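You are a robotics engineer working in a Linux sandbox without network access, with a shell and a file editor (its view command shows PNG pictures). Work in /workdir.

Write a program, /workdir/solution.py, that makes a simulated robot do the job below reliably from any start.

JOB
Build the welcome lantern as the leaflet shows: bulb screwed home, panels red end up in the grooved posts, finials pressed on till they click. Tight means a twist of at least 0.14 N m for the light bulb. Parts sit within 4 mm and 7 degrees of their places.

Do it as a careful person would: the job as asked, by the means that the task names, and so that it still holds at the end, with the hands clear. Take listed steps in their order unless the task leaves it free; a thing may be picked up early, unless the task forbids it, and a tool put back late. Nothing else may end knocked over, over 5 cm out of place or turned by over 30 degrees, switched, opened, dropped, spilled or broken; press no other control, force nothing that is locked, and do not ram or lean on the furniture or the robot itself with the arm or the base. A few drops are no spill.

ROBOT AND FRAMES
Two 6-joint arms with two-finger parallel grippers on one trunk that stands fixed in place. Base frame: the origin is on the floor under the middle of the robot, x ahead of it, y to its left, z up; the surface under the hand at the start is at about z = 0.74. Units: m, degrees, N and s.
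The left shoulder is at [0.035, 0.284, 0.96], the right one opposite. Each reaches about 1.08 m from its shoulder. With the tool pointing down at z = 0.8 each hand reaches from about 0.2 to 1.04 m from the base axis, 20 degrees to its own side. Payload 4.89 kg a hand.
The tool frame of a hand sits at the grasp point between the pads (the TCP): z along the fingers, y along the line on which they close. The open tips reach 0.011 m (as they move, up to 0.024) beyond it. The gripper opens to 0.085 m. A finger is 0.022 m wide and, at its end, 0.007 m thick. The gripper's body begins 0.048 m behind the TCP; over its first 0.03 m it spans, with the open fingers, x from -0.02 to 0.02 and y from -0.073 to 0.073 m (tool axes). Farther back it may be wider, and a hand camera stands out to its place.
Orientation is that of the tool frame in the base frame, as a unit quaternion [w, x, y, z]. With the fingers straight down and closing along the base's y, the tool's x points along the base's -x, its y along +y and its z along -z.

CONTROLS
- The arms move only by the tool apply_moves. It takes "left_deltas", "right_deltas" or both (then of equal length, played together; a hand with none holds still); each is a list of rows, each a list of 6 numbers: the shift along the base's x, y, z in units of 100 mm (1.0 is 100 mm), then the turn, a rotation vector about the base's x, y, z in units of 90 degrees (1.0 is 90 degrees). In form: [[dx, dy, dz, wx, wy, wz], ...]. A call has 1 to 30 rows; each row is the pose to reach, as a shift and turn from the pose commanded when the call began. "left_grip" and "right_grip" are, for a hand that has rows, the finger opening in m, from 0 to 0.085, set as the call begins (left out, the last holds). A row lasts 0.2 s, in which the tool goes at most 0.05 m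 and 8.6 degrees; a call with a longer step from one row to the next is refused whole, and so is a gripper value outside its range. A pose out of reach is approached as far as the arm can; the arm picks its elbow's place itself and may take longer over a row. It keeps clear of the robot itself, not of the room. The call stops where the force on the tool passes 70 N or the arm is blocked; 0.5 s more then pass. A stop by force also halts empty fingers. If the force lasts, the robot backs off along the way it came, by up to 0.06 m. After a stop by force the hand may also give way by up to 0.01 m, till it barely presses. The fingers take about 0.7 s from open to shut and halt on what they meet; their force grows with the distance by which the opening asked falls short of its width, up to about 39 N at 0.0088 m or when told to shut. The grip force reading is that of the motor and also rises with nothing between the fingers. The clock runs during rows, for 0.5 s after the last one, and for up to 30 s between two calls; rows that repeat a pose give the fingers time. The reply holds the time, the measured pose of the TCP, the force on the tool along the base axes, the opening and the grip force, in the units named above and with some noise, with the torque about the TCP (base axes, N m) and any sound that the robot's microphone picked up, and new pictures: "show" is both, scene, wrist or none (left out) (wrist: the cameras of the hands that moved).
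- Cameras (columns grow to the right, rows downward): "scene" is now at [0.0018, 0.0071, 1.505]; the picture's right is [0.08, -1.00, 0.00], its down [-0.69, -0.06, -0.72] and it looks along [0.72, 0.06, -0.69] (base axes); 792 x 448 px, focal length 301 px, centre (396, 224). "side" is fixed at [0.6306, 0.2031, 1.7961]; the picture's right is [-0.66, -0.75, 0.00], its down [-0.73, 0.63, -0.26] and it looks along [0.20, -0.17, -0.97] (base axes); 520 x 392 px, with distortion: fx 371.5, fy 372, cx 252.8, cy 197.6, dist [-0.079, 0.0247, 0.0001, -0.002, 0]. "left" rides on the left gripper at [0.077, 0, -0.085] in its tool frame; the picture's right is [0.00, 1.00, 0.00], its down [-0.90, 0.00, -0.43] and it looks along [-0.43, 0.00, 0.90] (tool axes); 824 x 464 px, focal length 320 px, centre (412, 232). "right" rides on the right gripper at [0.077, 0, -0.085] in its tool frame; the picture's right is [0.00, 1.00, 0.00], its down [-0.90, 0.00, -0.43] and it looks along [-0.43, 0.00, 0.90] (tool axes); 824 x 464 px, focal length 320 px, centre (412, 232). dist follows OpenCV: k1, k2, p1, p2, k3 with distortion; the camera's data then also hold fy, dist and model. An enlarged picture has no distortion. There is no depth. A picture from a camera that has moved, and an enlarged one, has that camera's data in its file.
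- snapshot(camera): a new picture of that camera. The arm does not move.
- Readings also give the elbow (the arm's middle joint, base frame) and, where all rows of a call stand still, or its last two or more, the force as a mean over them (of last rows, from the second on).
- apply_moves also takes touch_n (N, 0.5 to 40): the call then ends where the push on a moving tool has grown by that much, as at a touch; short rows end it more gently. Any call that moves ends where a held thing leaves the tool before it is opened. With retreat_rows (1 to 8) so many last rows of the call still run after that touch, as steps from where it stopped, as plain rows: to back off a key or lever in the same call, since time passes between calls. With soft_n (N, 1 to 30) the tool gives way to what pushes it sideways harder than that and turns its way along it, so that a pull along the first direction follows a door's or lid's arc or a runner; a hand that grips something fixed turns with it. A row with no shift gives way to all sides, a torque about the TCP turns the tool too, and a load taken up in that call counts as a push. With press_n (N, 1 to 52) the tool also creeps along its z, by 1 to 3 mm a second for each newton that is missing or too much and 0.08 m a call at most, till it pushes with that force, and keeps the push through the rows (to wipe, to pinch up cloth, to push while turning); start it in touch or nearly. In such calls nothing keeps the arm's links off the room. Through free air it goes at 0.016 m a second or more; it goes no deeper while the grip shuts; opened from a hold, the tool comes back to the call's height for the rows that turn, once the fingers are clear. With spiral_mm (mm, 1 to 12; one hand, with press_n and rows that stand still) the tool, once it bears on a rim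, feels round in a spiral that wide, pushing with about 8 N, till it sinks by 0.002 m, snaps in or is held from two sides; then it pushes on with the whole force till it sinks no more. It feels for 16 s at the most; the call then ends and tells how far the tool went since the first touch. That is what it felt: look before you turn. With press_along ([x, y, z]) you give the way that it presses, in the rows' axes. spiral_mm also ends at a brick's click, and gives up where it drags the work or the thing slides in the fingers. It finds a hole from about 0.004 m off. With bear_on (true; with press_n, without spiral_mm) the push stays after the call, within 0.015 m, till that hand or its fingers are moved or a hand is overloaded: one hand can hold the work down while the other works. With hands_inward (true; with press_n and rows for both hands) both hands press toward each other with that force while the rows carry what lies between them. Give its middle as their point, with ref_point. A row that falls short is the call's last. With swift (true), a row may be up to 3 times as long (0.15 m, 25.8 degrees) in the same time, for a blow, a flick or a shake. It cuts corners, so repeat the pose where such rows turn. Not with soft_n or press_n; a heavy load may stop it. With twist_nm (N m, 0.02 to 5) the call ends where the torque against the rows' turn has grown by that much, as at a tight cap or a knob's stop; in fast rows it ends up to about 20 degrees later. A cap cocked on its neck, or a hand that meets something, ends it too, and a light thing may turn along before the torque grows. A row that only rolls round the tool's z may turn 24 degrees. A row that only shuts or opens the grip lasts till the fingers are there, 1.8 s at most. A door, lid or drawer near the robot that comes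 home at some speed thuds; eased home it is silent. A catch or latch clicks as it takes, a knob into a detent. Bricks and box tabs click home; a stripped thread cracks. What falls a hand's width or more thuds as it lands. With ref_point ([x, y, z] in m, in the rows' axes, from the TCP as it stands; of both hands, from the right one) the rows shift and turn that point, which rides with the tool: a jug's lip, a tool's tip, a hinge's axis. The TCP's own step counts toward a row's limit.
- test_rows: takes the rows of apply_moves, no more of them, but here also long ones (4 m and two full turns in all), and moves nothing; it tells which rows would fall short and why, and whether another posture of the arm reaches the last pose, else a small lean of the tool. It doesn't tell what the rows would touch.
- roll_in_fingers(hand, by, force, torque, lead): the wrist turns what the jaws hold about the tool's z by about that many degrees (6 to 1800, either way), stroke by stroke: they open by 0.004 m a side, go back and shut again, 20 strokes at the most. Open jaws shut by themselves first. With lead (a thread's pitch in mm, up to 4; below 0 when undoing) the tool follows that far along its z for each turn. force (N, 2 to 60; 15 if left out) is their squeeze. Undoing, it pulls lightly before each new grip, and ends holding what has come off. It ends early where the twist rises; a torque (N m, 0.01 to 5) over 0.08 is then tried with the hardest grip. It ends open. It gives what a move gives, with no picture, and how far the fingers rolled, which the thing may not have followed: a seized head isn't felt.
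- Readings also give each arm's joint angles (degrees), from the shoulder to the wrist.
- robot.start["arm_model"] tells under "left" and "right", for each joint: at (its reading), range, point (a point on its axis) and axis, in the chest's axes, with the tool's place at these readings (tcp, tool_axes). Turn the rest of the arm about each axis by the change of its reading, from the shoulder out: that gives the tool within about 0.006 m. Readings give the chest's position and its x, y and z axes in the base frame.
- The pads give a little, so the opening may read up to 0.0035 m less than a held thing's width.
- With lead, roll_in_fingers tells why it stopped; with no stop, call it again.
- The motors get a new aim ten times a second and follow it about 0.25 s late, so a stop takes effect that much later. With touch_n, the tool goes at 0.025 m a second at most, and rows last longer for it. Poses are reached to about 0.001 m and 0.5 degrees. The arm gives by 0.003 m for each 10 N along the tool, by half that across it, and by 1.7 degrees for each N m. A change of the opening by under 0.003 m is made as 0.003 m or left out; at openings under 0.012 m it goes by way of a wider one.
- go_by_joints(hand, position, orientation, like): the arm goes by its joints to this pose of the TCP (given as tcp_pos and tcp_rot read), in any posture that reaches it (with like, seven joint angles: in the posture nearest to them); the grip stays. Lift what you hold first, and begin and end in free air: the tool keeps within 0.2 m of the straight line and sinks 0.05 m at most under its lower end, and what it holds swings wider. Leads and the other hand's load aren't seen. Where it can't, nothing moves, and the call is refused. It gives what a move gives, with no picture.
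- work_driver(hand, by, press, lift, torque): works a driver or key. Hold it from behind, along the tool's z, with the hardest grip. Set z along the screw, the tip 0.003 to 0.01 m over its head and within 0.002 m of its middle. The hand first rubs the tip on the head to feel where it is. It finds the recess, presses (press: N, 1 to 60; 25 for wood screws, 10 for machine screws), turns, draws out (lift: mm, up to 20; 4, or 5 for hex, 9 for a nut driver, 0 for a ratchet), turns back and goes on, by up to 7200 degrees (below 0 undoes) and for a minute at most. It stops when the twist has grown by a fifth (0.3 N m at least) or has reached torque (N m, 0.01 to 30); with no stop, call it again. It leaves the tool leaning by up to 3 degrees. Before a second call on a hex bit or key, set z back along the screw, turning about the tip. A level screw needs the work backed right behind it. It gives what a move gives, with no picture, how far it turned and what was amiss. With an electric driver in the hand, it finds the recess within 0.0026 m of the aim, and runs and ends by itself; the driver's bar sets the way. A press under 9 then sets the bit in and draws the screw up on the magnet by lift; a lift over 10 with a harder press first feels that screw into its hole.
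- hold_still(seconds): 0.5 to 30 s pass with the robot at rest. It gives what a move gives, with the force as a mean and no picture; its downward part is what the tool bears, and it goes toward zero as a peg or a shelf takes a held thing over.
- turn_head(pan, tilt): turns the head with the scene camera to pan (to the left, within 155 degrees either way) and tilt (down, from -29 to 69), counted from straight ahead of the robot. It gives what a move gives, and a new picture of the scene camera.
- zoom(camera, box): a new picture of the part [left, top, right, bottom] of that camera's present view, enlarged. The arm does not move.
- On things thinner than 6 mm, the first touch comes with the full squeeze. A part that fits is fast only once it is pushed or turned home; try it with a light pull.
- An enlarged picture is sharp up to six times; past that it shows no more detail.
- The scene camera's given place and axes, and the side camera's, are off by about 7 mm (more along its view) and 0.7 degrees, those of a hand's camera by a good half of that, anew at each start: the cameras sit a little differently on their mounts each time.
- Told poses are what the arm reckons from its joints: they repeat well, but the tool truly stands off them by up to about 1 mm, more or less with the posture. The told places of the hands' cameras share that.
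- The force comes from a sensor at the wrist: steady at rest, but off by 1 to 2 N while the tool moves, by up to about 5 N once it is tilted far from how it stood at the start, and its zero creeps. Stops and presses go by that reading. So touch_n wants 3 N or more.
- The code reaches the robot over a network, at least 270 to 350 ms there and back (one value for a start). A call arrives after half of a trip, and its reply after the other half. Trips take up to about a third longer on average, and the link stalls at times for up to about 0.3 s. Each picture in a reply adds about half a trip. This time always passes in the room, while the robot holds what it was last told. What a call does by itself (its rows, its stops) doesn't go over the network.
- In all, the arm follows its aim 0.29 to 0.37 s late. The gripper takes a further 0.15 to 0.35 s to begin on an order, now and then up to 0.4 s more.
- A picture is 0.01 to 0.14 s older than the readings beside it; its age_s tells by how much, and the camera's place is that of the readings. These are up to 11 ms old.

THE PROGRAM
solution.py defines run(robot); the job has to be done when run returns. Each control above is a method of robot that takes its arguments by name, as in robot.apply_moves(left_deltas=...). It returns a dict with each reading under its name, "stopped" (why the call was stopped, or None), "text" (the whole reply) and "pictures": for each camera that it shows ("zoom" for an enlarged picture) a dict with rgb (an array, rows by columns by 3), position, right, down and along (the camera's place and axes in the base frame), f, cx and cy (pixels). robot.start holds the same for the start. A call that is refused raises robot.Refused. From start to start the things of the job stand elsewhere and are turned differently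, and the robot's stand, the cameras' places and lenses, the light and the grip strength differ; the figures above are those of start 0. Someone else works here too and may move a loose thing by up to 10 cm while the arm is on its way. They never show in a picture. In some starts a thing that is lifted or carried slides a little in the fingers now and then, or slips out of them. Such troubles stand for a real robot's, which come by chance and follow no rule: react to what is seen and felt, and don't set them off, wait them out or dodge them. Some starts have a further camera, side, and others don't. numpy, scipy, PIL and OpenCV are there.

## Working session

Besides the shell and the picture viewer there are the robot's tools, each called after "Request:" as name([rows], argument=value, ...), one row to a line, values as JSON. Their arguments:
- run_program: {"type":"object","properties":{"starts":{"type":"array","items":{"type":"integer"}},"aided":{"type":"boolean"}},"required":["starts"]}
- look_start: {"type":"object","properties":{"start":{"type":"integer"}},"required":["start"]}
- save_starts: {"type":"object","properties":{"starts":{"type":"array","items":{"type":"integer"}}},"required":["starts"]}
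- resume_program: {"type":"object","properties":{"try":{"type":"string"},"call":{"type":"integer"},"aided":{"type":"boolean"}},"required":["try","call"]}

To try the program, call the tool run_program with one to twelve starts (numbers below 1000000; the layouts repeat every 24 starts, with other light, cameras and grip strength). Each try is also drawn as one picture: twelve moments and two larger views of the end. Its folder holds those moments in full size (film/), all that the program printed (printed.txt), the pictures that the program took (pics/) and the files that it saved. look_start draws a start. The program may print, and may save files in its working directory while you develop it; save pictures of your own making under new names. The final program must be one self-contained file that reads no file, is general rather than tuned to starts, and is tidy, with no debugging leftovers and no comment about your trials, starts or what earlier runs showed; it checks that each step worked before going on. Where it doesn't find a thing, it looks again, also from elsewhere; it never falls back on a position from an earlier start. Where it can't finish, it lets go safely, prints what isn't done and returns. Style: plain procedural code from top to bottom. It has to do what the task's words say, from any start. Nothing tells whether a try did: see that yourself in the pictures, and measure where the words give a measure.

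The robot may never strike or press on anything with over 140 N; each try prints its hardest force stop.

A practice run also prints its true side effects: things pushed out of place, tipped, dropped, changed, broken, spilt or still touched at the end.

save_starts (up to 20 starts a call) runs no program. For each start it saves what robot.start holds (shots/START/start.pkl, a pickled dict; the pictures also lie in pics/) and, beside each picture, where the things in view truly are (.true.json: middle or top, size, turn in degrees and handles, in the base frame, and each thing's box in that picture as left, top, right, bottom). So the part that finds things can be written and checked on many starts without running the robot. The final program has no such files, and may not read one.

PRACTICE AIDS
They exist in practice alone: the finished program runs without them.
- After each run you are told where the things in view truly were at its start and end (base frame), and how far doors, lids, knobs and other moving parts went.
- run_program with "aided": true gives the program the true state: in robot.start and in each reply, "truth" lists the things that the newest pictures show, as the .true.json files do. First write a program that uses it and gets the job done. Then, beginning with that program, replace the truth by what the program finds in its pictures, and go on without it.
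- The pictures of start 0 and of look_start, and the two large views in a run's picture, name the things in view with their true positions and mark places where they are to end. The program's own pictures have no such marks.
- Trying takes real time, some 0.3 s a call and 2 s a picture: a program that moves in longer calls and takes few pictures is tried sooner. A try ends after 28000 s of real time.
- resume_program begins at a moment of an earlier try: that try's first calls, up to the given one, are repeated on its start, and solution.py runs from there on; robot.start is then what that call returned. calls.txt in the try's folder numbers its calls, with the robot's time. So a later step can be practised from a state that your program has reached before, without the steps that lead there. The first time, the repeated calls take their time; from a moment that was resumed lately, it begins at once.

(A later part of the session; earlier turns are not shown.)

```bash
cd /workdir && cat dev/p5_handling.py
```

```text
# ---------------------------------------------------------------- choosing grips

STANDOFF = shift(z=-0.045)
SPINS = [turn(Z, a) for a in range(0, 360, 15)]
QUARTERS = [turn(Z, a) for a in range(0, 360, 90)]
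# Round parts: the point that the pads take. Others: all such points, as poses with z toward the hand, and their costs.
GRIP_POINT = {"base": (0, 0, 0.016), "ring": (0, 0, 0.007), "bulb": (0, 0, 0), "finial": (0, 0, 0.016)}
HOLDS = {
    "post": [(shift(z=-depth) @ Q, 25 * (depth - 0.02)) for depth in (0.02, 0.045, 0.07, 0.1) for Q in QUARTERS],
    "panel": [(shift(z=-0.064) @ turn(Y, a) @ shift(x, 0, half - 0.012) @ Q, 25 * abs(x))
              for a, half in ((0, 0.064), (90, 0.049), (180, 0.064), (270, 0.049))
              for x in (0, -0.025, 0.025) for Q in QUARTERS[::2]],
    "frame": [(R @ shift(x, -0.0585, -0.004) @ Q, 25 * abs(x))
              for R in QUARTERS for x in (0, -0.018, 0.018) for Q in QUARTERS[::2]],
}
# How far the fingers may reach below the point that they take, and how far the tool may lean.
UNDERREACH = {"base": 0.012, "ring": 0.005, "bulb": 0.013, "post": 0.008, "panel": 0.012, "frame": 0.0032,
              "finial": 0.0078}
STEEPEST = {"post": 92, "panel": 98}
# How far a part is lifted to come free, and how high over its place it is lined up.
LIFT = {"post": 0.025, "panel": 0.03}
HOVER = {"ring": 0.038, "bulb": 0.02, "post": 0.027, "panel": 0.156, "frame": 0.03, "finial": 0.021}
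# How far from its final height a part may be when it counts as put in.
SEATED = {"ring": 0.004, "bulb": 0.005, "post": 0.004, "panel": 0.004, "frame": 0.004, "finial": 0.007}
# Where a part is aimed, beside its measured place, in one attempt after the other.
AIMS = [(0, 0), (0, 0), (0.0008, 0), (0, 0.0008), (-0.0008, 0), (0, -0.0008), (0, 0)]
# For each place in the lantern, the poses in which a part may sit there, in the base's own frame.
PLACES = {
    "ring": [SPINS],
    "bulb": [[shift(z=0.068) @ S for S in SPINS]],
    "post": [[Q @ shift(-0.055, -0.055, 0.13)] for Q in QUARTERS],
    "panel": [[Q @ shift(0, -0.055, 0.128) @ S for S in QUARTERS[::2]] for Q in QUARTERS],
    "frame": [[shift(z=0.138) @ Q for Q in QUARTERS]],
    "finial": [[Q @ shift(-0.055, -0.055, 0.138) @ S for S in SPINS] for Q in QUARTERS],
}


def gap_for(name):
    return WIDTH[kind_of(name)] + (0.014 if kind_of(name) in ("finial", "post") else 0.02)


def grips_for(name, T, askew=False):
    """Tool poses that hold the part at T, and a cost for each. With askew it may sit slanted or off centre."""
    kind = kind_of(name)
    tilts = np.arange(-120, 121, 7.5) if kind == "post" else np.arange(-60, 61, 7.5)
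    if kind in HOLDS:
        choices = [(T @ H @ pointing(0, tilt), cost + min(abs(tilt) / 60, 1) ** 2)
                   for H, cost in HOLDS[kind] for tilt in tilts]
    else:
        point, axis = apply(T, GRIP_POINT[kind]), T[:3, 2]
        along = heading(axis) if 20 < lean(T) < 160 else 0
        choices = [at(point, pointing(along + yaw, tilt)) for yaw in range(0, 360, 15) for tilt in tilts]
        limit = {"finial": 1.1, "bulb": 0.5, "ring": 0.35}.get(kind, 0.1) if askew else 0.1
        offsets = lattice((0, -0.006, 0.006), [0], (0, -0.005)) if askew else [(0, 0, 0)]
        choices = [(G @ shift(*offset), 2 * slant + (0.7 < slant < 0.99) + 200 * np.linalg.norm(offset))
                   for G in choices if (slant := abs(G[:3, 1] @ axis)) < limit for offset in offsets]
    grips, costs = map(np.array, zip(*choices))
    lowest = 0.011 * (abs(grips[:, 2, 0]) + abs(grips[:, 2, 2]))
    raised = np.maximum(lowest - np.minimum(UNDERREACH[kind], grips[:, 2, 3] - TABLE - 0.003), 0)
    grips[:, :3, 3] += raised[:, None] * unit(Z - grips[:, 2:3, 1] * grips[:, :3, 1])
    grips = grips @ shift(z=0.011 - fingertip(WIDTH[kind] - 0.002))
    if kind in ("bulb", "finial") and lean(T) > 30:
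        costs = costs + ((grips @ turn(Y, -38))[:, :3, 2] @ T[:3, 2]) ** 4
    for G in bad_grips:
        alike = (np.linalg.norm(grips[:, :3, 3] - G[:3, 3], axis=1) < 0.012) & (grips[:, :3, 2] @ G[:3, 2] > 0.98)
        costs = costs + 1.5 * (alike & (abs(grips[:, :3, 1] @ G[:3, 1]) > 0.9))
    body = gripper_balls(gap_for(name))
    body = body[body[:, 2] < -0.04]
    clear = (distance_to(placed(grips, body[:, :3]), name, T) - body[:, 3]).min(1) > 0.002
    return grips[clear], costs[clear]


def strain(hand, T, steepest=62):
    """How awkward tool poses are for the arm; infinite where they are out of its reach."""
    Q = posture(hand, T)
    stretch, swing, roll = np.hypot(Q[:, 1], Q[:, 2]), np.degrees(Q[:, 4]), np.degrees(Q[:, 5])
    tilt = lean(np.reshape(T, (-1, 4, 4)) @ DOWN)
    cost = (tilt / 45) ** 2 + (np.maximum(stretch - 0.76, 0) / 0.045) ** 2 + (swing / 70) ** 4 + (roll / 170) ** 4
    cost += 2 * rise(SIDE[hand] * swing, 50, 56)
    return np.where(within_reach(Q) & (tilt < steepest), cost, np.inf)


def crowding(hand, T, width, ignore):
    """A cost for how close the hand comes to things at these poses, open and on its way in."""
    room = np.min([clearance(hand, posture(hand, U), width, ignore, grazing=True, other=parked(OTHER[hand]))
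                   for U in (T, T @ shift(z=-0.025))], 0)
    return np.where(room > 0.0008, (np.maximum(0.009 - room, 0) / 0.004) ** 2, np.inf)


def awkwardness(hand, T, width, ignore, steepest=62):
    """Strain and crowding together."""
    costs = strain(hand, T, steepest)
    costs[np.isfinite(costs)] += crowding(hand, T[np.isfinite(costs)], width, ignore)
    return costs


def choose(name, goals, hover, askew=False, hands=tuple(SIDE)):
    """The best hand, grip and goal (its index) for taking a part to one of the goals, given as (pose, cost)."""
    if not goals:
        return None
    kind, best = kind_of(name), (np.inf, None)
    poses, extra = map(np.array, zip(*goals))
    steepest = STEEPEST.get(kind, 62)
    for hand in hands:
        if hand in held:
            grips, costs, T = tool(hand)[None], np.zeros(1), tool(hand) @ held[hand][1]
        else:
            T = things[name]
            grips, costs = grips_for(name, T, askew)
            costs = costs + sum(weight * strain(hand, poses, steepest) for weight, poses in (
                (1, grips), (0.05, grips @ STANDOFF), (0.05, shift(z=LIFT.get(kind, 0.015)) @ grips)))
            costs += 2 * max(-SIDE[hand] * T[1, 3], 0)
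            grips, costs = grips[costs < np.inf], costs[costs < np.inf]
            if len(grips):
                costs += crowding(hand, grips, gap_for(name), [name, "spacer"] if kind == "frame" else [name])
        cheapest = np.argsort(costs)[:min(np.isfinite(costs).sum(), 400)]
        grips, costs = grips[cheapest], costs[cheapest]
        if not len(grips):
            continue
        ends = (poses[None] @ inv(T) @ grips[:, None]).reshape(-1, 4, 4)
        total = (costs[:, None] + extra).ravel() + sum(strain(hand, shift(z=z) @ ends, steepest) for z in (0, hover)) / 2
        order = np.argsort(total)
        for batch in np.array_split(order[:min(np.isfinite(total).sum(), 2000)], 10):
            if len(batch) and total[batch[0]] < best[0]:
                cost = total[batch] + crowding(hand, ends[batch], gap_for(name), [name, "base"] if kind == "ring" else [name])
                if cost.min() < best[0]:
                    k = batch[cost.argmin()]
                    best = (cost.min(), (hand, grips[k // len(poses)], k % len(poses)))
    return best[1]


# ---------------------------------------------------------------- picking up and putting down

def pick_up(hand, name, grip):
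    """From the standoff: closes the fingers on the part and lifts it."""
    kind = kind_of(name)
    near = grip @ shift(z=-0.02)
    touched = straight(hand, near, 0.008, touch_n=6)
    if not touched:
        settle(hand, near)
        touched = straight(hand, grip, 0.004, touch_n=6)
    if touched: log('   touched', (inv(grip) @ tool(hand))[:3, 3].round(4), force(hand)) #D
    if touched and apart(tool(hand), grip)[0] < 0.0035:
        touched = straight(hand, shift(z=0.0015) @ tool(hand))
    if not touched:
        set_grip(hand, 0)
    log('   closed on', name, opening(hand), now[hand + '_grip_force'], force(hand), 'off', (inv(grip) @ tool(hand))[:3, 3].round(4)); now['t grip'] = now['t'] #D
    if touched or not 0.6 * WIDTH[kind] < opening(hand) < WIDTH[kind] + (0.008 if kind == "finial" else 0.002):
        bad_grips.append(grip)
        set_grip(hand, gap_for(name))
        straight(hand, grip @ STANDOFF)
        raise Trouble(f"the fingers did not close on the {kind}")
    T = things.pop(name)
    now.update({"taken from": T, "held width": WIDTH[kind]})
    held[hand] = (name, shift(*(inv(tool(hand)) @ grip)[:3, 3] * [1, 0, 1]) @ inv(grip) @ T)
    straight(hand, shift(z=LIFT.get(kind, 0.015)) @ tool(hand), 0.006)


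def nearer_hand(name):
    return min(SIDE, key=lambda hand: np.linalg.norm(things[name][:3, 3] - shoulder(hand)))


def take(name, goals, hover, askew=False):
    """Goes to a part, measures it and picks it up. Returns the hand, or None if no grip leads to a goal."""
    plan = choose(name, goals(), hover, askew)
    hand = plan[0] if plan else nearer_hand(name)
    for _ in SIDE:
        views = inspect(hand, name)
        if name == "bulb" and things[name][2, 3] < TABLE + 0.005:
            raise Trouble("the bulb stands on its head, where it cannot be taken safely")
        plan = choose(name, goals(), hover, askew, [hand]) or choose(name, goals(), hover, askew, [OTHER[hand]])
        if plan is None or plan[0] == hand:
            break
        hand = plan[0]
    if plan is None:
        return None
    park(OTHER[hand])
    travel(hand, plan[1] @ STANDOFF, gap_for(name))
    views.append(take_picture(hand, extent(name, things[name])))
    examine(name, views)
    grip = min(grips_for(name, things[name], askew)[0], key=lambda G: np.dot(apart(G, plan[1]), (1, 0.002)))
    log('   grip', name, hand, fmt(grip @ DOWN), np.round(apart(grip, plan[1]), 4)) #D
    distance, angle = apart(grip, plan[1])
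    if distance > 0.012 or angle > 15:
        raise Trouble(f"the {kind_of(name)} has moved")
    straight(hand, grip @ STANDOFF)
    pick_up(hand, name, grip)
    return hand


def let_go(hand):
    name, grip = held.pop(hand)
    things[name] = tool(hand) @ grip
    set_grip(hand, gap_for(name))
    straight(hand, tool(hand) @ STANDOFF, 0.008)


def lower(hand, goal):
    """Lowers the hand till it touches; returns how far above the goal that is."""
    if tool(hand)[2, 3] - goal[2, 3] > 0.035:
        if straight(hand, shift(z=0.01) @ goal, 0.005, rest=0, touch_n=5):
            return tool(hand)[2, 3] - goal[2, 3]
    straight(hand, shift(z=-0.004) @ goal, 0.002, touch_n=4)
    return tool(hand)[2, 3] - goal[2, 3]


def free_spots(name, near, room):
    """Places on the table with that much room round them, nearest to the given point first."""
    grid = np.array([(x, y, TABLE + 0.01) for x in np.arange(0.58, 0.9, 0.01) for y in np.arange(-0.6, 0.61, 0.01)])
    grid = grid[(inland(grid) > (0.07 if name == "base" else 0.11)) & (distance_to_things(grid, [name]) > room)]
    return sorted(grid * [1, 1, 0] + TABLE * Z, key=lambda p: np.linalg.norm(p[:2] - near[:2]))


def set_down(hand, goals, leeway=1.0):
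    """Puts what the hand holds at one of the goals, unless it touches down higher than the leeway allows."""
    name = held[hand][0]
    plan = choose(name, goals, 0.015, hands=[hand])
    if plan is None:
        raise Trouble(f"there is no place to put the {kind_of(name)} down")
    P = goals[plan[2]][0]
    above = shift(z=0.025 if name == "base" else 0.015) @ P @ inv(held[hand][1])
    travel(hand, above, step=0.02 if name == "base" else 0.036)
    left = lower(hand, P @ inv(held[hand][1]))
    log('   set down', name, fmt(P), 'left', round(left, 4)) #D
    if left > leeway:
        straight(hand, shift(z=0.01) @ above, 0.006)
        raise Trouble(f"something lies under the {kind_of(name)}")
    let_go(hand)
    things[name] = P


def open_places(name, rest, avoid):
    """Goals at which a part rests in the open, away from the points to avoid, its top toward the nearer shoulder."""
    kind, goals = kind_of(name), []
    rolls = QUARTERS[::2] if lean(rest) == 0 or kind == "panel" else QUARTERS if kind == "post" else SPINS
    for hand in SIDE:
        spots = free_spots(name, np.array([0.7, 0.3 * SIDE[hand]]), 0.1 if kind in HOLDS else 0.06)
        for spot in itertools.islice((p for p in spots if np.linalg.norm(avoid - p, axis=1).min() > 0.06), 1):
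            facing = heading(shoulder(hand) - spot)
            goals += [(shift(*spot) @ turn(Z, facing + a) @ rest @ S, bool(lean(rest)) * (a / 35) ** 2)
                      for a in range(-90, 91, 15) for S in rolls]
    return goals


def caught_in_frame(name):
    """Whether a small part lies in the window of the loose frame."""
    if name not in small_loose_parts() or "frame" not in things or "frame" in mounted:
        return False
    x, y, z = middle(name, inv(things["frame"]) @ things[name])
    return max(abs(x), abs(y)) < 0.045 and z < 0.012


def lay_aside(name, avoid):
    """Lays a loose part in the open. If it cannot be taken, it is freed from the frame or pushed toward the open."""
    rests = {"frame": RESTING["frame"][1:], "finial": RESTING["finial"]}.get(kind_of(name), RESTING[kind_of(name)][:1])
    goals = [goal for rest in rests for goal in open_places(name, rest, avoid)]
    hand = take(name, lambda: goals, 0.015, askew=True)
    if hand is not None:
        set_down(hand, goals)
    elif caught_in_frame(name):
        lay_aside("frame", avoid)
    else:
        shove(name)


def put_back(hand):
    """Puts a held part where it came from, or in the open. A post does not go back into its narrow hole."""
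    name = held[hand][0]
    kind, lantern = kind_of(name), extent("base", now["base was"])
    standing = shift(z=-extent(name, UPRIGHT)[:, 2].min())
    goals = [(P, cost + 10) for P, cost in open_places(name, standing, lantern)]
    if lean(RESTING[kind][0]):
        goals += [(P, cost + 3) for P, cost in open_places(name, RESTING[kind][0], lantern)]
    set_down(hand, goals + [(now["taken from"], 0)] * (kind != "post"))


def free_places(kind):
    taken = {slot for name, (slot, _) in mounted.items() if kind_of(name) == kind}
    return [(slot, T) for slot, poses in enumerate(PLACES[kind]) if slot not in taken for T in poses]


def bring_over(hand, places):
    """Brings the held part over the place, of those given as (pose, cost), that suits its seat in the fingers best."""
    name, grip = held[hand]
    kind = kind_of(name)
    park(OTHER[hand])
    goals = [(things["base"] @ T, cost) for T, cost in places]
    slack = shift(z=0.0035 if kind == "finial" else 0)
    stay = [np.dot(apart(shift(z=HOVER[kind]) @ P, tool(hand) @ grip), (1, 0.001)) < 0.06 for P, _ in goals]
    plan = choose(name, [(slack @ P, cost - 2 * close) for (P, cost), close in zip(goals, stay)], HOVER[kind], hands=[hand])
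    if plan is None:
        raise Trouble(f"the {kind} cannot be brought to its place")
    travel(hand, shift(z=HOVER[kind]) @ goals[plan[2]][0] @ inv(grip))
    return places[plan[2]][0]


def insert(hand, places):
    """Brings the held part to one of these places in the lantern and lets it go there."""
    name = held[hand][0]
    kind = kind_of(name)
    above = shift(z=HOVER[kind])
    place = bring_over(hand, places)
    for x, y in AIMS:
        for moves in range(3):
            if apart(tool(OTHER[hand]), parked(OTHER[hand]))[0] < 0.02:
                watch(hand)
            measure_held(hand)
            aim = shift(x, y) @ things["base"] @ place @ inv(held[hand][1])
            distance, angle = apart(tool(hand), above @ aim)
            if distance < 0.005 and angle < 3 * (1 + moves):
                break
            place = bring_over(hand, places)
        else:
            continue
        for _ in range(2):
            try:
                straight(hand, above @ aim, 0.005)
                settle(hand, above @ aim)
                left = lower(hand, aim)
                break
            except InTheWay:
                straight(hand, above @ aim, 0.005)
                park(OTHER[hand])
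                left = 1
        log('   lowered', name, 'left', round(left, 4), force(hand), 'side', ((tool(hand)[:3, 3] - aim[:3, 3]) * 1000).round(1)) #D
        if left < (0.006 if kind == "finial" else 0.003):
            let_go(hand)
            things[name] = shift(z=max(-left, 0)) @ things[name]
            return
        straight(hand, above @ aim, 0.005)
    raise Trouble(f"the {kind} does not go into its place")


def seat_of(name):
    """The free place in the lantern in which the part sits, as (slot, pose in the base's frame), or None."""
    kind = kind_of(name)
    for slot, place in free_places(kind):
        offset, angle = difference(things["base"] @ place, things[name])
        if np.linalg.norm(offset[:2]) < 0.003 and abs(offset[2]) < SEATED[kind] and np.linalg.norm(angle) < 9:
            return slot, place
    return None


def check_standing(hand, name):
    """Looks whether a part is where it was let go."""
    points = extent(name, things[name])
    views = [take_picture(h, points) for h in SIDE if h == hand or apart(tool(h), parked(h))[0] > 0.02]
    for view in views:
        del view["around"][name]
    fits = [refine(name, things[name], [view], UPRIGHT, (0.001, 0.001, 0.0005, 1, 1, 1), (10, 6, 3, 3)) for view in views]
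    for view, fit in zip(views, fits): note('seated ' + name, view['hand'], view, [(name, fit[0])], fit[1]) #D
    T, share = max(fits, key=lambda fit: fit[1])
    if share < 0.5 or apart(T, things[name])[0] > 0.004:
        del things[name]
        raise Trouble(f"the {kind_of(name)} does not sit in its place")


def note_if_seated(name):
    """Counts the part as mounted if it sits in a free place of the lantern."""
    seat = seat_of(name)
    if seat:
        mounted[name] = seat
        place_base(things["base"])
    return bool(seat)


def mount(name):
    """Puts a part into the lantern. Where no grip leads there, it is first put where it can be taken better."""
    kind = kind_of(name)
    lantern = extent("base", things["base"])
    if tries[name] > 3 and caught_in_frame(name):
        return lay_aside("frame", lantern)
    if seat_of(name):
        inspect(nearer_hand(name), name)
        if note_if_seated(name):
            return
    places, stopgaps = [(T, 0) for _, T in free_places(kind)], []
    if kind == "post":
        # The far corners come first, so that no post has to be carried over another.
        places = [(T, 15 * (0.7 - apart(things["base"] @ T, things["post rack"])[0])) for T, _ in places]
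        # If need be a post goes in with its grooves wrong, to be taken anew and turned.
        stopgaps = [(T @ Q, cost + 4) for T, cost in places for Q in QUARTERS[1:]]
    aims = places + stopgaps * int(lean(things[name]) > 15)
    hand = take(name, lambda: [(things["base"] @ T, cost) for T, cost in aims], HOVER[kind])
    if hand is None:
        return rescue_panel(name) if kind == "panel" else lay_aside(name, lantern)
    insert(hand, places + stopgaps)
    check_standing(hand, name)
    note_if_seated(name)
```

```bash
cd /workdir && cat dev/p6_fallen.py dev/p7_job.py
```

```text
# ---------------------------------------------------------------- parts that no grip reaches

def strokes(name):
    """Ways to push a part toward the open, as (cost, first and last place of the fingertips)."""
    T = things[name]
    skin, centre = extent(name, T), middle(name, T) * [1, 1, 0]
    shadow = skin * [1, 1, 0] + (TABLE + 0.003) * Z
    tips = np.vstack([circle(0.009, z, n=8) for z in (0, 0.02, 0.04)])
    # The light spacer goes along with what lies on it, so such a part is pushed only a little.
    on_spacer = distance_to(extent("spacer", things["spacer"]), name, T).min() < 0.003
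    backs, lengths = np.arange(0, 0.11, 0.002), np.arange(0.02, 0.045 if on_spacer else 0.19, 0.01)
    sunk = min(distance_to_things(skin, [name]).min(), 0) - 0.002
    for direction, aside in itertools.product(circle(1, 0), (0, -0.006, 0.006)):
        moves = lengths[:, None, None] * direction
        ends = centre + moves[:, 0]
        free = np.logical_and.accumulate(distance_to_things(skin + moves, [name]).min(1) > sunk)
        reach = np.min([np.linalg.norm((ends - shoulder(hand))[:, :2], axis=1) for hand in SIDE], 0)
        room = distance_to_things(shadow + moves, [name]).min(1)
        costs = (10 * abs(lengths - 0.04) + 4 * rise(-room, -0.05, 0) + 2 * (room < 0.003) + 30 * np.maximum(reach - 0.8, 0)
                 + 20 * rise(-inland(ends), -0.09, -0.02) + 200 * abs(aside) + 0.3 * tries["shove " + name] * chance.random())
        for height in np.arange(TABLE + 0.0015, skin[:, 2].max() - 0.0015, 0.002):
            trail = centre + aside * np.cross(Z, direction) + height * Z - backs[:, None] * direction
            met = distance_to(trail[:, None] + np.arange(0.0015, 0.02, 0.002)[:, None] * Z, name, T).min(1) < 0.0003
            if not met.any():
                continue
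            way = trail[met][-1] + np.r_[-0.02, -0.01, 0, lengths - 0.008][:, None] * direction
            clear = np.logical_and.accumulate(distance_to_things(way[:, None] + tips, [name]).min(1) > 0.001)[3:]
            if (free & clear).any():
                k = np.where(free & clear, costs, np.inf).argmin()
                yield costs[k], way[0], way[k + 3]
            if (clear >= free).all():
                break


def shove(name):
    """Pushes a part with the shut fingertips off what it leans on, out of a corner, or nearer."""
    turns = np.array([shift(z=0.011 * abs(np.sin(np.radians(tilt)))) @ pointing(yaw, tilt) @ shift(z=-fingertip(0))
                      for yaw in range(0, 360, 15) for tilt in range(-60, 61, 15)])
    best = (np.inf, None)
    for (cost, first, last), hand in itertools.product(sorted(strokes(name), key=lambda stroke: stroke[0]), SIDE):
        poses = shift(*first) @ turns
        costs = cost + awkwardness(hand, poses, 0, []) / 4 + strain(hand, poses @ STANDOFF) / 20
        for point in np.linspace(first, last, 7)[1:]:
            left = costs < best[0]
            costs[left] += awkwardness(hand, shift(*point) @ turns[left], 0, [name]) / 24
        if costs.min() < best[0]:
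            best = (costs.min(), (hand, poses[costs.argmin()], last - first))
    if best[1] is None:
        raise Trouble(f"the {kind_of(name)} is out of reach")
    hand, G, motion = best[1]
    tries["shove " + name] += 1
    park(OTHER[hand])
    travel(hand, G @ STANDOFF, 0)
    set_grip(hand, 0)
    del things[name]
    if straight(hand, G, 0.004, touch_n=4):
        G = shift(z=0.001) @ tool(hand)
    settle(hand, G)
    stopped = straight(hand, shift(*motion) @ G, 0.005, touch_n=7)
    log('   shove', name, hand, fmt(G @ DOWN), motion.round(3), 'went', (tool(hand) - G)[:3, 3].round(3), stopped, force(hand)) #D
    straight(hand, shift(*-0.004 * unit(motion)) @ tool(hand) @ STANDOFF, 0.008, touch_n=10)


# A panel is too wide for the fingers, so one that lies flat is dragged till its red end juts over the table's edge.
# Its state is a turn, a distance from that edge and a place along it, counted in steps.
TURNS, DEPTHS, ALONG = np.arange(-180, 180, 15), np.arange(0.026, 0.56, 0.01), np.arange(-0.62, 0.625, 0.01)
# It follows the fingertips round only while it also moves on.
MOVES = [(a, i * (1 + abs(a)), j * (1 + abs(a))) for a in (-1, 0, 1) for i in (-1, 0, 1) for j in (-1, 0, 1) if i or j]
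DRAG_GAP = 0.079


def flat_pose(angle, depth, along):
    return now["table"] @ shift(depth, along) @ turn(Z, angle) @ RESTING["panel"][0]


def flat_state(T):
    local = inv(now["table"]) @ T
    across = np.cross(local[:3, 0], Z) * np.sign(local[2, 1])
    return heading(across), *middle("panel", local)[:2]


def lies_flat(T):
    return abs(T[2, 1]) > 0.997 and middle("panel", T)[2] < TABLE + 0.006


def drag_costs(name):
    """For each state of the panel, how much it is to be shunned. Small parts count little: they can be laid aside."""
    fine = lattice(np.arange(-0.064, 0.65, 0.005), np.arange(-0.71, 0.712, 0.005), [0.003]).reshape(143, -1, 3)
    points, inner = apply(now["table"], fine), np.s_[18:17 + 2 * len(DEPTHS):2, 18:17 + 2 * len(ALONG):2]
    any_room, room = [distance_to_things(points, [name] + others).astype(np.float32) for others in ([], small_loose_parts())]
    far = 8 * rise(np.min([np.linalg.norm((points - shoulder(hand))[..., :2], axis=2) for hand in SIDE], 0), 0.9, 1.02)
    costs = []
    for angle in TURNS:
        footprint = np.zeros((35, 35), np.uint8)
        corners = 17 + apply(turn(Z, angle), oblong(0.064, 0.049, 0))[:, 1::-1] / 0.005
        cv2.fillConvexPoly(footprint, corners.round().astype(np.int32), 1)
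        gap, any_gap = cv2.erode(room, footprint), cv2.erode(any_room, footprint)
        overlap = cv2.filter2D(rise(-room, -0.005, 0), -1, footprint / footprint.sum())
        cost = 1 + far + 2 * rise(-any_gap, -0.012, 0) + 2 * rise(-gap, -0.02, 0) + 60 * rise(-gap, -0.004, 0) + 1500 * overlap
        costs.append(cost[inner] + 20 * (DEPTHS[:, None] < 0.07) * (abs(wrap(angle - 180)) > 15))
    return np.array(costs)


def way_to_edge(name):
    """The states through which the panel is best dragged to a place where a hand can take it."""
    costs = drag_costs(name)
    offered = np.array([flat_pose(180, DEPTHS[0], y) for y in ALONG])
    grips = [offered @ shift(z=-0.012) @ S @ pointing(0, tilt) @ shift(z=-0.016) for S in QUARTERS[::2] for tilt in (0, -22, 22)]
    values = np.full(np.add(costs.shape, (0, 4, 4)), np.inf)
    inner = values[:, 2:-2, 2:-2]
    taking = np.min([awkwardness(hand, G, gap_for(name), [name], 98) + strain(hand, G @ STANDOFF, 98)
                     for hand in SIDE for G in grips], 0)
    inner[0, 0] = costs[0, 0] + 5 * np.maximum.reduce([np.roll(taking, k) for k in (-1, 0, 1)])
    for _, (a, i, j) in itertools.product(range(30), MOVES):
        onward = np.roll(values, -a, 0)[:, 2 + i:2 + i + len(DEPTHS), 2 + j:2 + j + len(ALONG)]
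        np.minimum(inner, onward + costs * np.hypot(i, j), out=inner)
    angle, depth, along = flat_state(things[name])
    way = [(abs(wrap(TURNS - angle)).argmin(), abs(DEPTHS - depth).argmin(), abs(ALONG - along).argmin())]
    while way[-1][:2] != (0, 0):
        a, i, j = way[-1]
        way.append(min((((a + da) % len(TURNS), i + di, j + dj) for da, di, dj in MOVES),
                       key=lambda s: values[s[0], s[1] + 2, s[2] + 2] + costs[way[-1]] * np.hypot(s[1] - i, s[2] - j)))
        if len(way) > 100 or not np.isfinite(values[way[-1][0], way[-1][1] + 2, way[-1][2] + 2]):
            raise Trouble("there is no way to drag the panel")
    return [(TURNS[a], DEPTHS[i], ALONG[j]) for a, i, j in way]


def choose_press(name, motions):
    """The hand and pose in which the open fingertips best take the panel through these motions; and how many of them."""
    T = things[name]
    face = T @ shift(z=-0.064) @ turn(X, -90 * np.sign(T[2, 1])) @ shift(z=0.002)
    tips, best = oblong(0.011, DRAG_GAP / 2 + 0.007, 0), (np.inf, None)
    feet = [shift(x, y) @ S for x in (0, -0.015, 0.015, -0.035, 0.035) for y in (0, -0.015, 0.015, -0.03, 0.03, -0.048, 0.048)
            for S in SPINS[::2]]
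    feet = [F for F in feet if (abs(apply(F, tips)[:, :2]) < (0.047, 0.06)).all()]
    choices = [(face @ F, face @ F @ shift(z=0.011 * abs(np.sin(np.radians(tilt)))) @ pointing(0, tilt) @ shift(z=-fingertip(DRAG_GAP)),
                (tilt / 25) ** 2 + 400 * (F[:2, 3] ** 2).sum()) for F in feet for tilt in range(-45, 46, 15)]
    feet, poses, extra = map(np.array, zip(*choices))
    for hand in SIDE:
        costs = extra + strain(hand, shift(z=0.04) @ poses)
        for count, M in enumerate([UPRIGHT] + motions):
            costs[inland(placed(M @ feet, tips)).min(1) < 0.008] = np.inf
            left = np.isfinite(costs)
            costs[left] += awkwardness(hand, M @ poses[left], DRAG_GAP, [name]) / 4
            if count and costs.min() - 3 * count < best[0]:
                best = (costs.min() - 3 * count, (hand, poses[costs.argmin()], count))
    if best[1] is None:
        raise Trouble("the fallen panel is out of reach")
    return best[1]


def drag_stroke(name, way):
    """Presses the fingertips lightly on the panel, and drags it over the first steps of the way."""
    T = things[name]
    motions = [flat_pose(*step) @ inv(T) for step in way[1:6] or way]
    hand, G, count = choose_press(name, motions)
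    park(OTHER[hand])
    travel(hand, shift(z=0.025) @ G, DRAG_GAP)
    straight(hand, shift(z=-0.005) @ G, 0.003, touch_n=3)
    pressing = {"press_n": 5, "press_along": [0, 0, -1]}
    play(hand, [tool(hand)] * 3, **pressing)
    corners = [M @ tool(hand) for M in [UPRIGHT] + motions[:count]]
    play(hand, [P for A, B in zip(corners, corners[1:]) for P in between(A, B, 0.005)] + corners[-1:], **pressing)
    log('   stroke', hand, np.round(flat_state(T), 3).tolist(), count, 'of', len(way) - 1, np.round(flat_state(motions[count - 1] @ T), 3).tolist(), force(hand)) #D
    things[name] = flat_pose(*flat_state(tool(hand) @ inv(corners[0]) @ T))
    straight(hand, shift(z=0.05) @ tool(hand), touch_n=8)
    return hand


def drag_to_edge(name):
    """Drags a flat panel to the table's edge, looking after each stroke."""
    things[name] = flat_pose(*flat_state(things[name]))
    for _ in range(14):
        way = way_to_edge(name)
        swept = np.vstack([extent(name, flat_pose(*step)) for step in way[2:] or way])
        for other in small_loose_parts():
            if distance_to(swept, other, things[other]).min() < 0.002 and tries["clear " + other] < 2:
                tries["clear " + other] += 1
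                return lay_aside(other, swept)
        hand = drag_stroke(name, way)
        T = things[name]
        view = take_picture(hand, extent(name, T), 0.03)
        guesses = [turn_about(T, a, middle(name, T)) for a in sorted(range(-45, 46, 3), key=abs)]
        things[name], share = best_fit(name, guesses, [view], UPRIGHT, (0.005, 0.005, 0, 0, 0, 5), (X, Y), 0.025)
        note('dragged', hand, view, [(name, things[name])], share) #D
        if share < 0.5:
            del things[name]
            raise Trouble("the panel did not follow the fingers")
        angle, depth, _ = flat_state(things[name])
        if abs(wrap(angle - 180)) < 9 and depth < DEPTHS[0] + 0.006:
            return


def rescue_panel(name):
    """Brings a fallen panel a step nearer to where its red end can be taken."""
    goals = [(flat_pose(angle, depth, y) @ S, abs(wrap(angle - 180)) / 90) for y in np.arange(-0.55, 0.56, 0.05) for S in QUARTERS[::2]
             for angle, depth in ((180, 0.026), (90, 0.014), (-90, 0.014), (0, 0.026))]
    goals = [(P, cost) for P, cost in goals if distance_to_things(extent(name, P), [name]).min() > 0.02]
    if lies_flat(things[name]):
        drag_to_edge(name)
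    elif choose(name, goals, 0.015) and (hand := take(name, lambda: goals, 0.015)):
        set_down(hand, goals)
    else:
        shove(name)


# ---------------------------------------------------------------- the steps of the job

ORDER = ("ring", "bulb", "post", "panel", "frame", "finial")
BUILDING_SPOT = np.array([0.71, 0.0])


def tool_over(point, name, width, beyond, tilts=(0,)):
    """The hand and the pose, as upright as may be, that put a point so far beyond the TCP at this place on a part."""
    best = (np.inf, None, None)
    poses = np.array([at(point, pointing(yaw, tilt)) for yaw in range(-90, 91, 15) for tilt in tilts]) @ shift(z=-beyond)
    for hand in SIDE:
        costs = awkwardness(hand, poses, width, [name]) + strain(hand, shift(z=0.04) @ poses) + lean(poses @ DOWN) / 3
        if costs.min() < best[0]:
            best = (costs.min(), hand, poses[costs.argmin()])
    if best[1] is None:
        raise Trouble(f"the {kind_of(name)} is out of reach")
    park(OTHER[best[1]])
    return best[1:]


def find_base_again(hand):
    """Measures the base after it was handled, which may have turned it."""
    B = things["base"]
    view = look_from_elsewhere(hand, "base", B, [])
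    B, share = best_fit("base", [turn_about(B, a) for a in sorted(range(-32, 33, 4), key=abs)], [view], UPRIGHT,
                        (0.01, 0.01, 0, 0, 0, 5), (X, Y), 0.012)
    note('base again', hand, view, [('base', B)], share) #D
    if share < 0.55:
        del things["base"]
        raise Trouble("the base is not where it was seen")
    place_base(B)


def bring_base_near():
    """Sets the base where both hands reach all round the lantern."""
    small = {name: things.pop(name) for name in small_loose_parts()}
    spots = free_spots("base", BUILDING_SPOT, 0.12)
    things.update(small)
    if not spots or farthest(spots[0]) > farthest(things["base"][:3, 3]) - 0.02:
        return

    def in_the_way(name):
        return name not in things or np.linalg.norm((middle(name, things[name]) - spots[0])[:2]) < 0.135

    for name in filter(in_the_way, small):
        lay_aside(name, spots[0] + lattice(*[np.linspace(-0.11, 0.11, 5)] * 2, [0]))
    if any(map(in_the_way, small)):
        raise Trouble("the spot for the base may not be clear yet")
    goals = [(at(spots[0] + 0.03 * Z, things["base"]), 0)]
    hand = take("base", lambda: goals, 0.025)
    if hand is not None:
        set_down(hand, goals, 0.006)
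        find_base_again(hand)


def farthest(point):
    return max(np.linalg.norm((point - shoulder(hand))[:2]) for hand in SIDE)


def bulb_height(hand):
    """How far the middle of the globe is above the base."""
    T = things["bulb"]
    view = look_from_elsewhere(hand, "bulb", T, [], SLANTED)
    seat = mounted.pop("bulb")
    place_base(things["base"])
    B, _ = fit_base(dict(view, around={}), 0.003)
    T, share = best_fit("bulb", [B @ shift(z=0.062)], [dict(view, around={"base": B})], UPRIGHT,
                        (0.0003, 0.0003, 0.005, 0, 0, 0), (Z, 0 * Z), 0.008)
    note('bulb height', hand, view, [('bulb', T)], share); log('   bulb height', T[2, 3] - B[2, 3]) #D
    mounted["bulb"] = seat
    place_base(things["base"])
    return T[2, 3] - B[2, 3]


def tighten_bulb():
    """Screws the bulb in till it is tight, and looks whether it has gone down all the way."""
    hand, G = tool_over(things["bulb"][:3, 3], "bulb", 0.06, 0.004)
    travel(hand, shift(z=0.045) @ G, 0.06)
    straight(hand, shift(z=0.02) @ G)
    settle(hand, shift(z=0.02) @ G)
    stopped = straight(hand, G, 0.004, touch_n=6)
    for _ in range(5):
        stopped = stopped or call("roll_in_fingers", hand=hand, by=600, force=15, torque=0.22, lead=2.8)["stopped"]
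    sunk = G[2, 3] - tool(hand)[2, 3]
    log('   screwed', stopped, sunk) #D
    straight(hand, shift(z=0.05) @ tool(hand), grip=0.06)
    find_base_again(hand)
    height = bulb_height(hand)
    mounted["bulb"] = (0, shift(z=height))
    place_base(things["base"])
    if "hold nothing" in (stopped or ""):
        del mounted["bulb"], things["bulb"]
        place_base(things["base"])
    if "torque asked for" not in (stopped or "") or height > 0.0635:
        raise Trouble("the bulb is not screwed home")


def press_finial(name):
    """Presses a finial with the shut fingertips, harder and harder, till it clicks."""
    hand, G = tool_over(things[name][:3, 3] + 0.025 * Z, name, 0, fingertip(0), (0, 7, 14, 21))
    travel(hand, shift(z=0.03) @ G, 0)
    set_grip(hand, 0)
    now["clicked"] = False
    high = lower(hand, G)
    for push in (12, 20, 28, 36, 44, 52, 52):
        if now["clicked"] or not -0.003 < high < 0.007:
            break
        play(hand, [tool(hand)] * 4, press_n=push, press_along=[0, 0, -1])
    log('   pressed', name, 'first touch', round(high, 4), 'push', push, 'now', round(tool(hand)[2, 3] - G[2, 3], 4), now['clicked']) #D
    home = now["clicked"] or -0.003 < high < 0.007 and tool(hand)[2, 3] - G[2, 3] < 0.0008
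    straight(hand, shift(z=0.03) @ G, 0.006)
    if not home:
        del mounted[name], things[name]
        place_base(things["base"])
        raise Trouble("a finial did not click")


def get_to_know_the_table():
    views = look_round(tries["survey"] > 1)
    things.clear()
    locate(views, NAMES[:5])
    for hand in SIDE:
        calibrate(hand)
    B = things["base"]
    things.clear()
    locate(views, NAMES)
    place_base(B if apart(B, things["base"])[0] < 0.01 else things["base"])


def look_again():
    """Finds what is lost, and what may have been pushed."""
    views = look_round(True)
    for name in [name for name in LARGE_THINGS if name in things and name not in mounted]:
        things[name], share = best_fit(name, [things[name]], views, UPRIGHT, (0.003, 0.003, 0, 0, 0, 3), (X, Y), 0.006)
        log('  still there?', name, fmt(things[name]), round(share, 2)) #D
        if share < 0.62:
            del things[name]
    lost = [name for name in NAMES if name not in things and kind_of(name) in PLACES and name not in mounted]
    for name in small_loose_parts():
        del things[name]
    if "base" not in things:
        for name in mounted:
            things.pop(name, None)
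        locate(views, ["base"])
        done.discard("base")
    place_base(min((things["base"] @ Q for Q in QUARTERS), key=lambda B: apart(B, now["base was"])[1]))
    locate(views, NAMES, lost)


def next_step(last):
    """The next thing to do, as (title, function, arguments); None when all is done."""
    if "survey" not in done:
        return "survey", get_to_know_the_table, ()
    search = "search", look_again, ()
    if "base" not in things or last == "trouble" or last != "search" and any(name not in things for name in NAMES):
        return search
    if "base" not in done and not mounted and farthest(things["base"][:3, 3]) > 0.79 and tries["base"] < 8:
        return "base", bring_base_near, ()
    for kind in ORDER:
        now["turn"] = kind
        names = [name for name in NAMES if kind_of(name) == kind]
        for name in names:
            if name in mounted and f"{name} fast" not in done and kind in ("bulb", "finial"):
                return (f"{name} fast", tighten_bulb, ()) if kind == "bulb" else (f"{name} fast", press_finial, (name,))
        loose = [name for name in names if name in things and name not in mounted]
        if loose:
            name = min(loose, key=lambda name: (not seat_of(name), tries[name] // 4))
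            return name, mount, (name,)
        if any(name not in things for name in names):
            return search
    return None


def come_clear():
    """After a trouble: puts back what a hand holds, and draws both hands away."""
    for hand in SIDE:
        if hand not in held and opening(hand) < 0.08 and tool(hand)[2, 3] < TABLE + 0.35:
            straight(hand, shift(z=0.01) @ tool(hand) @ STANDOFF, 0.008, touch_n=10)
    for hand in list(held):
        try:
            park(OTHER[hand])
            put_back(hand)
        except Trouble:
            if hand in held:
                straight(hand, shift(z=-0.2) @ tool(hand), 0.005, touch_n=5)
                name = held[hand][0]
                let_go(hand)
                del things[name]
    for hand in SIDE:
        try:
            park(hand)
        except Trouble:
            straight(hand, tool(hand) @ STANDOFF, 0.008, touch_n=10)


def run(robot):
    now.update(robot.start, robot=robot, table=shift(0.45, 0, TABLE))
    if RESUME: load_state(robot, RESUME) #D
    title = None
    while (step := next_step(title)) and tries[step[0]] < (30 if step[0] == "search" else 12):
        title, action, arguments = step
        tries[title] += 1
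        log('=====', title, now['t']) #D
        try:
            action(*arguments)
            done.add(title)
        except Trouble as trouble:
            print(f"{title}: {trouble}")
            log('TROUBLE', title, trouble); call('zoom', camera='scene', box=[236, 90, 556, 290]) #D
            come_clear()
            title = "trouble"
    come_clear()
    call('zoom', camera='scene', box=[296, 140, 496, 280]) #D
    undone = [name for name in NAMES if kind_of(name) in ORDER
              and (name not in mounted or kind_of(name) in ("bulb", "finial") and f"{name} fast" not in done)]
    print("Not done: " + ", ".join(undone) if undone else "The lantern is built.")
```

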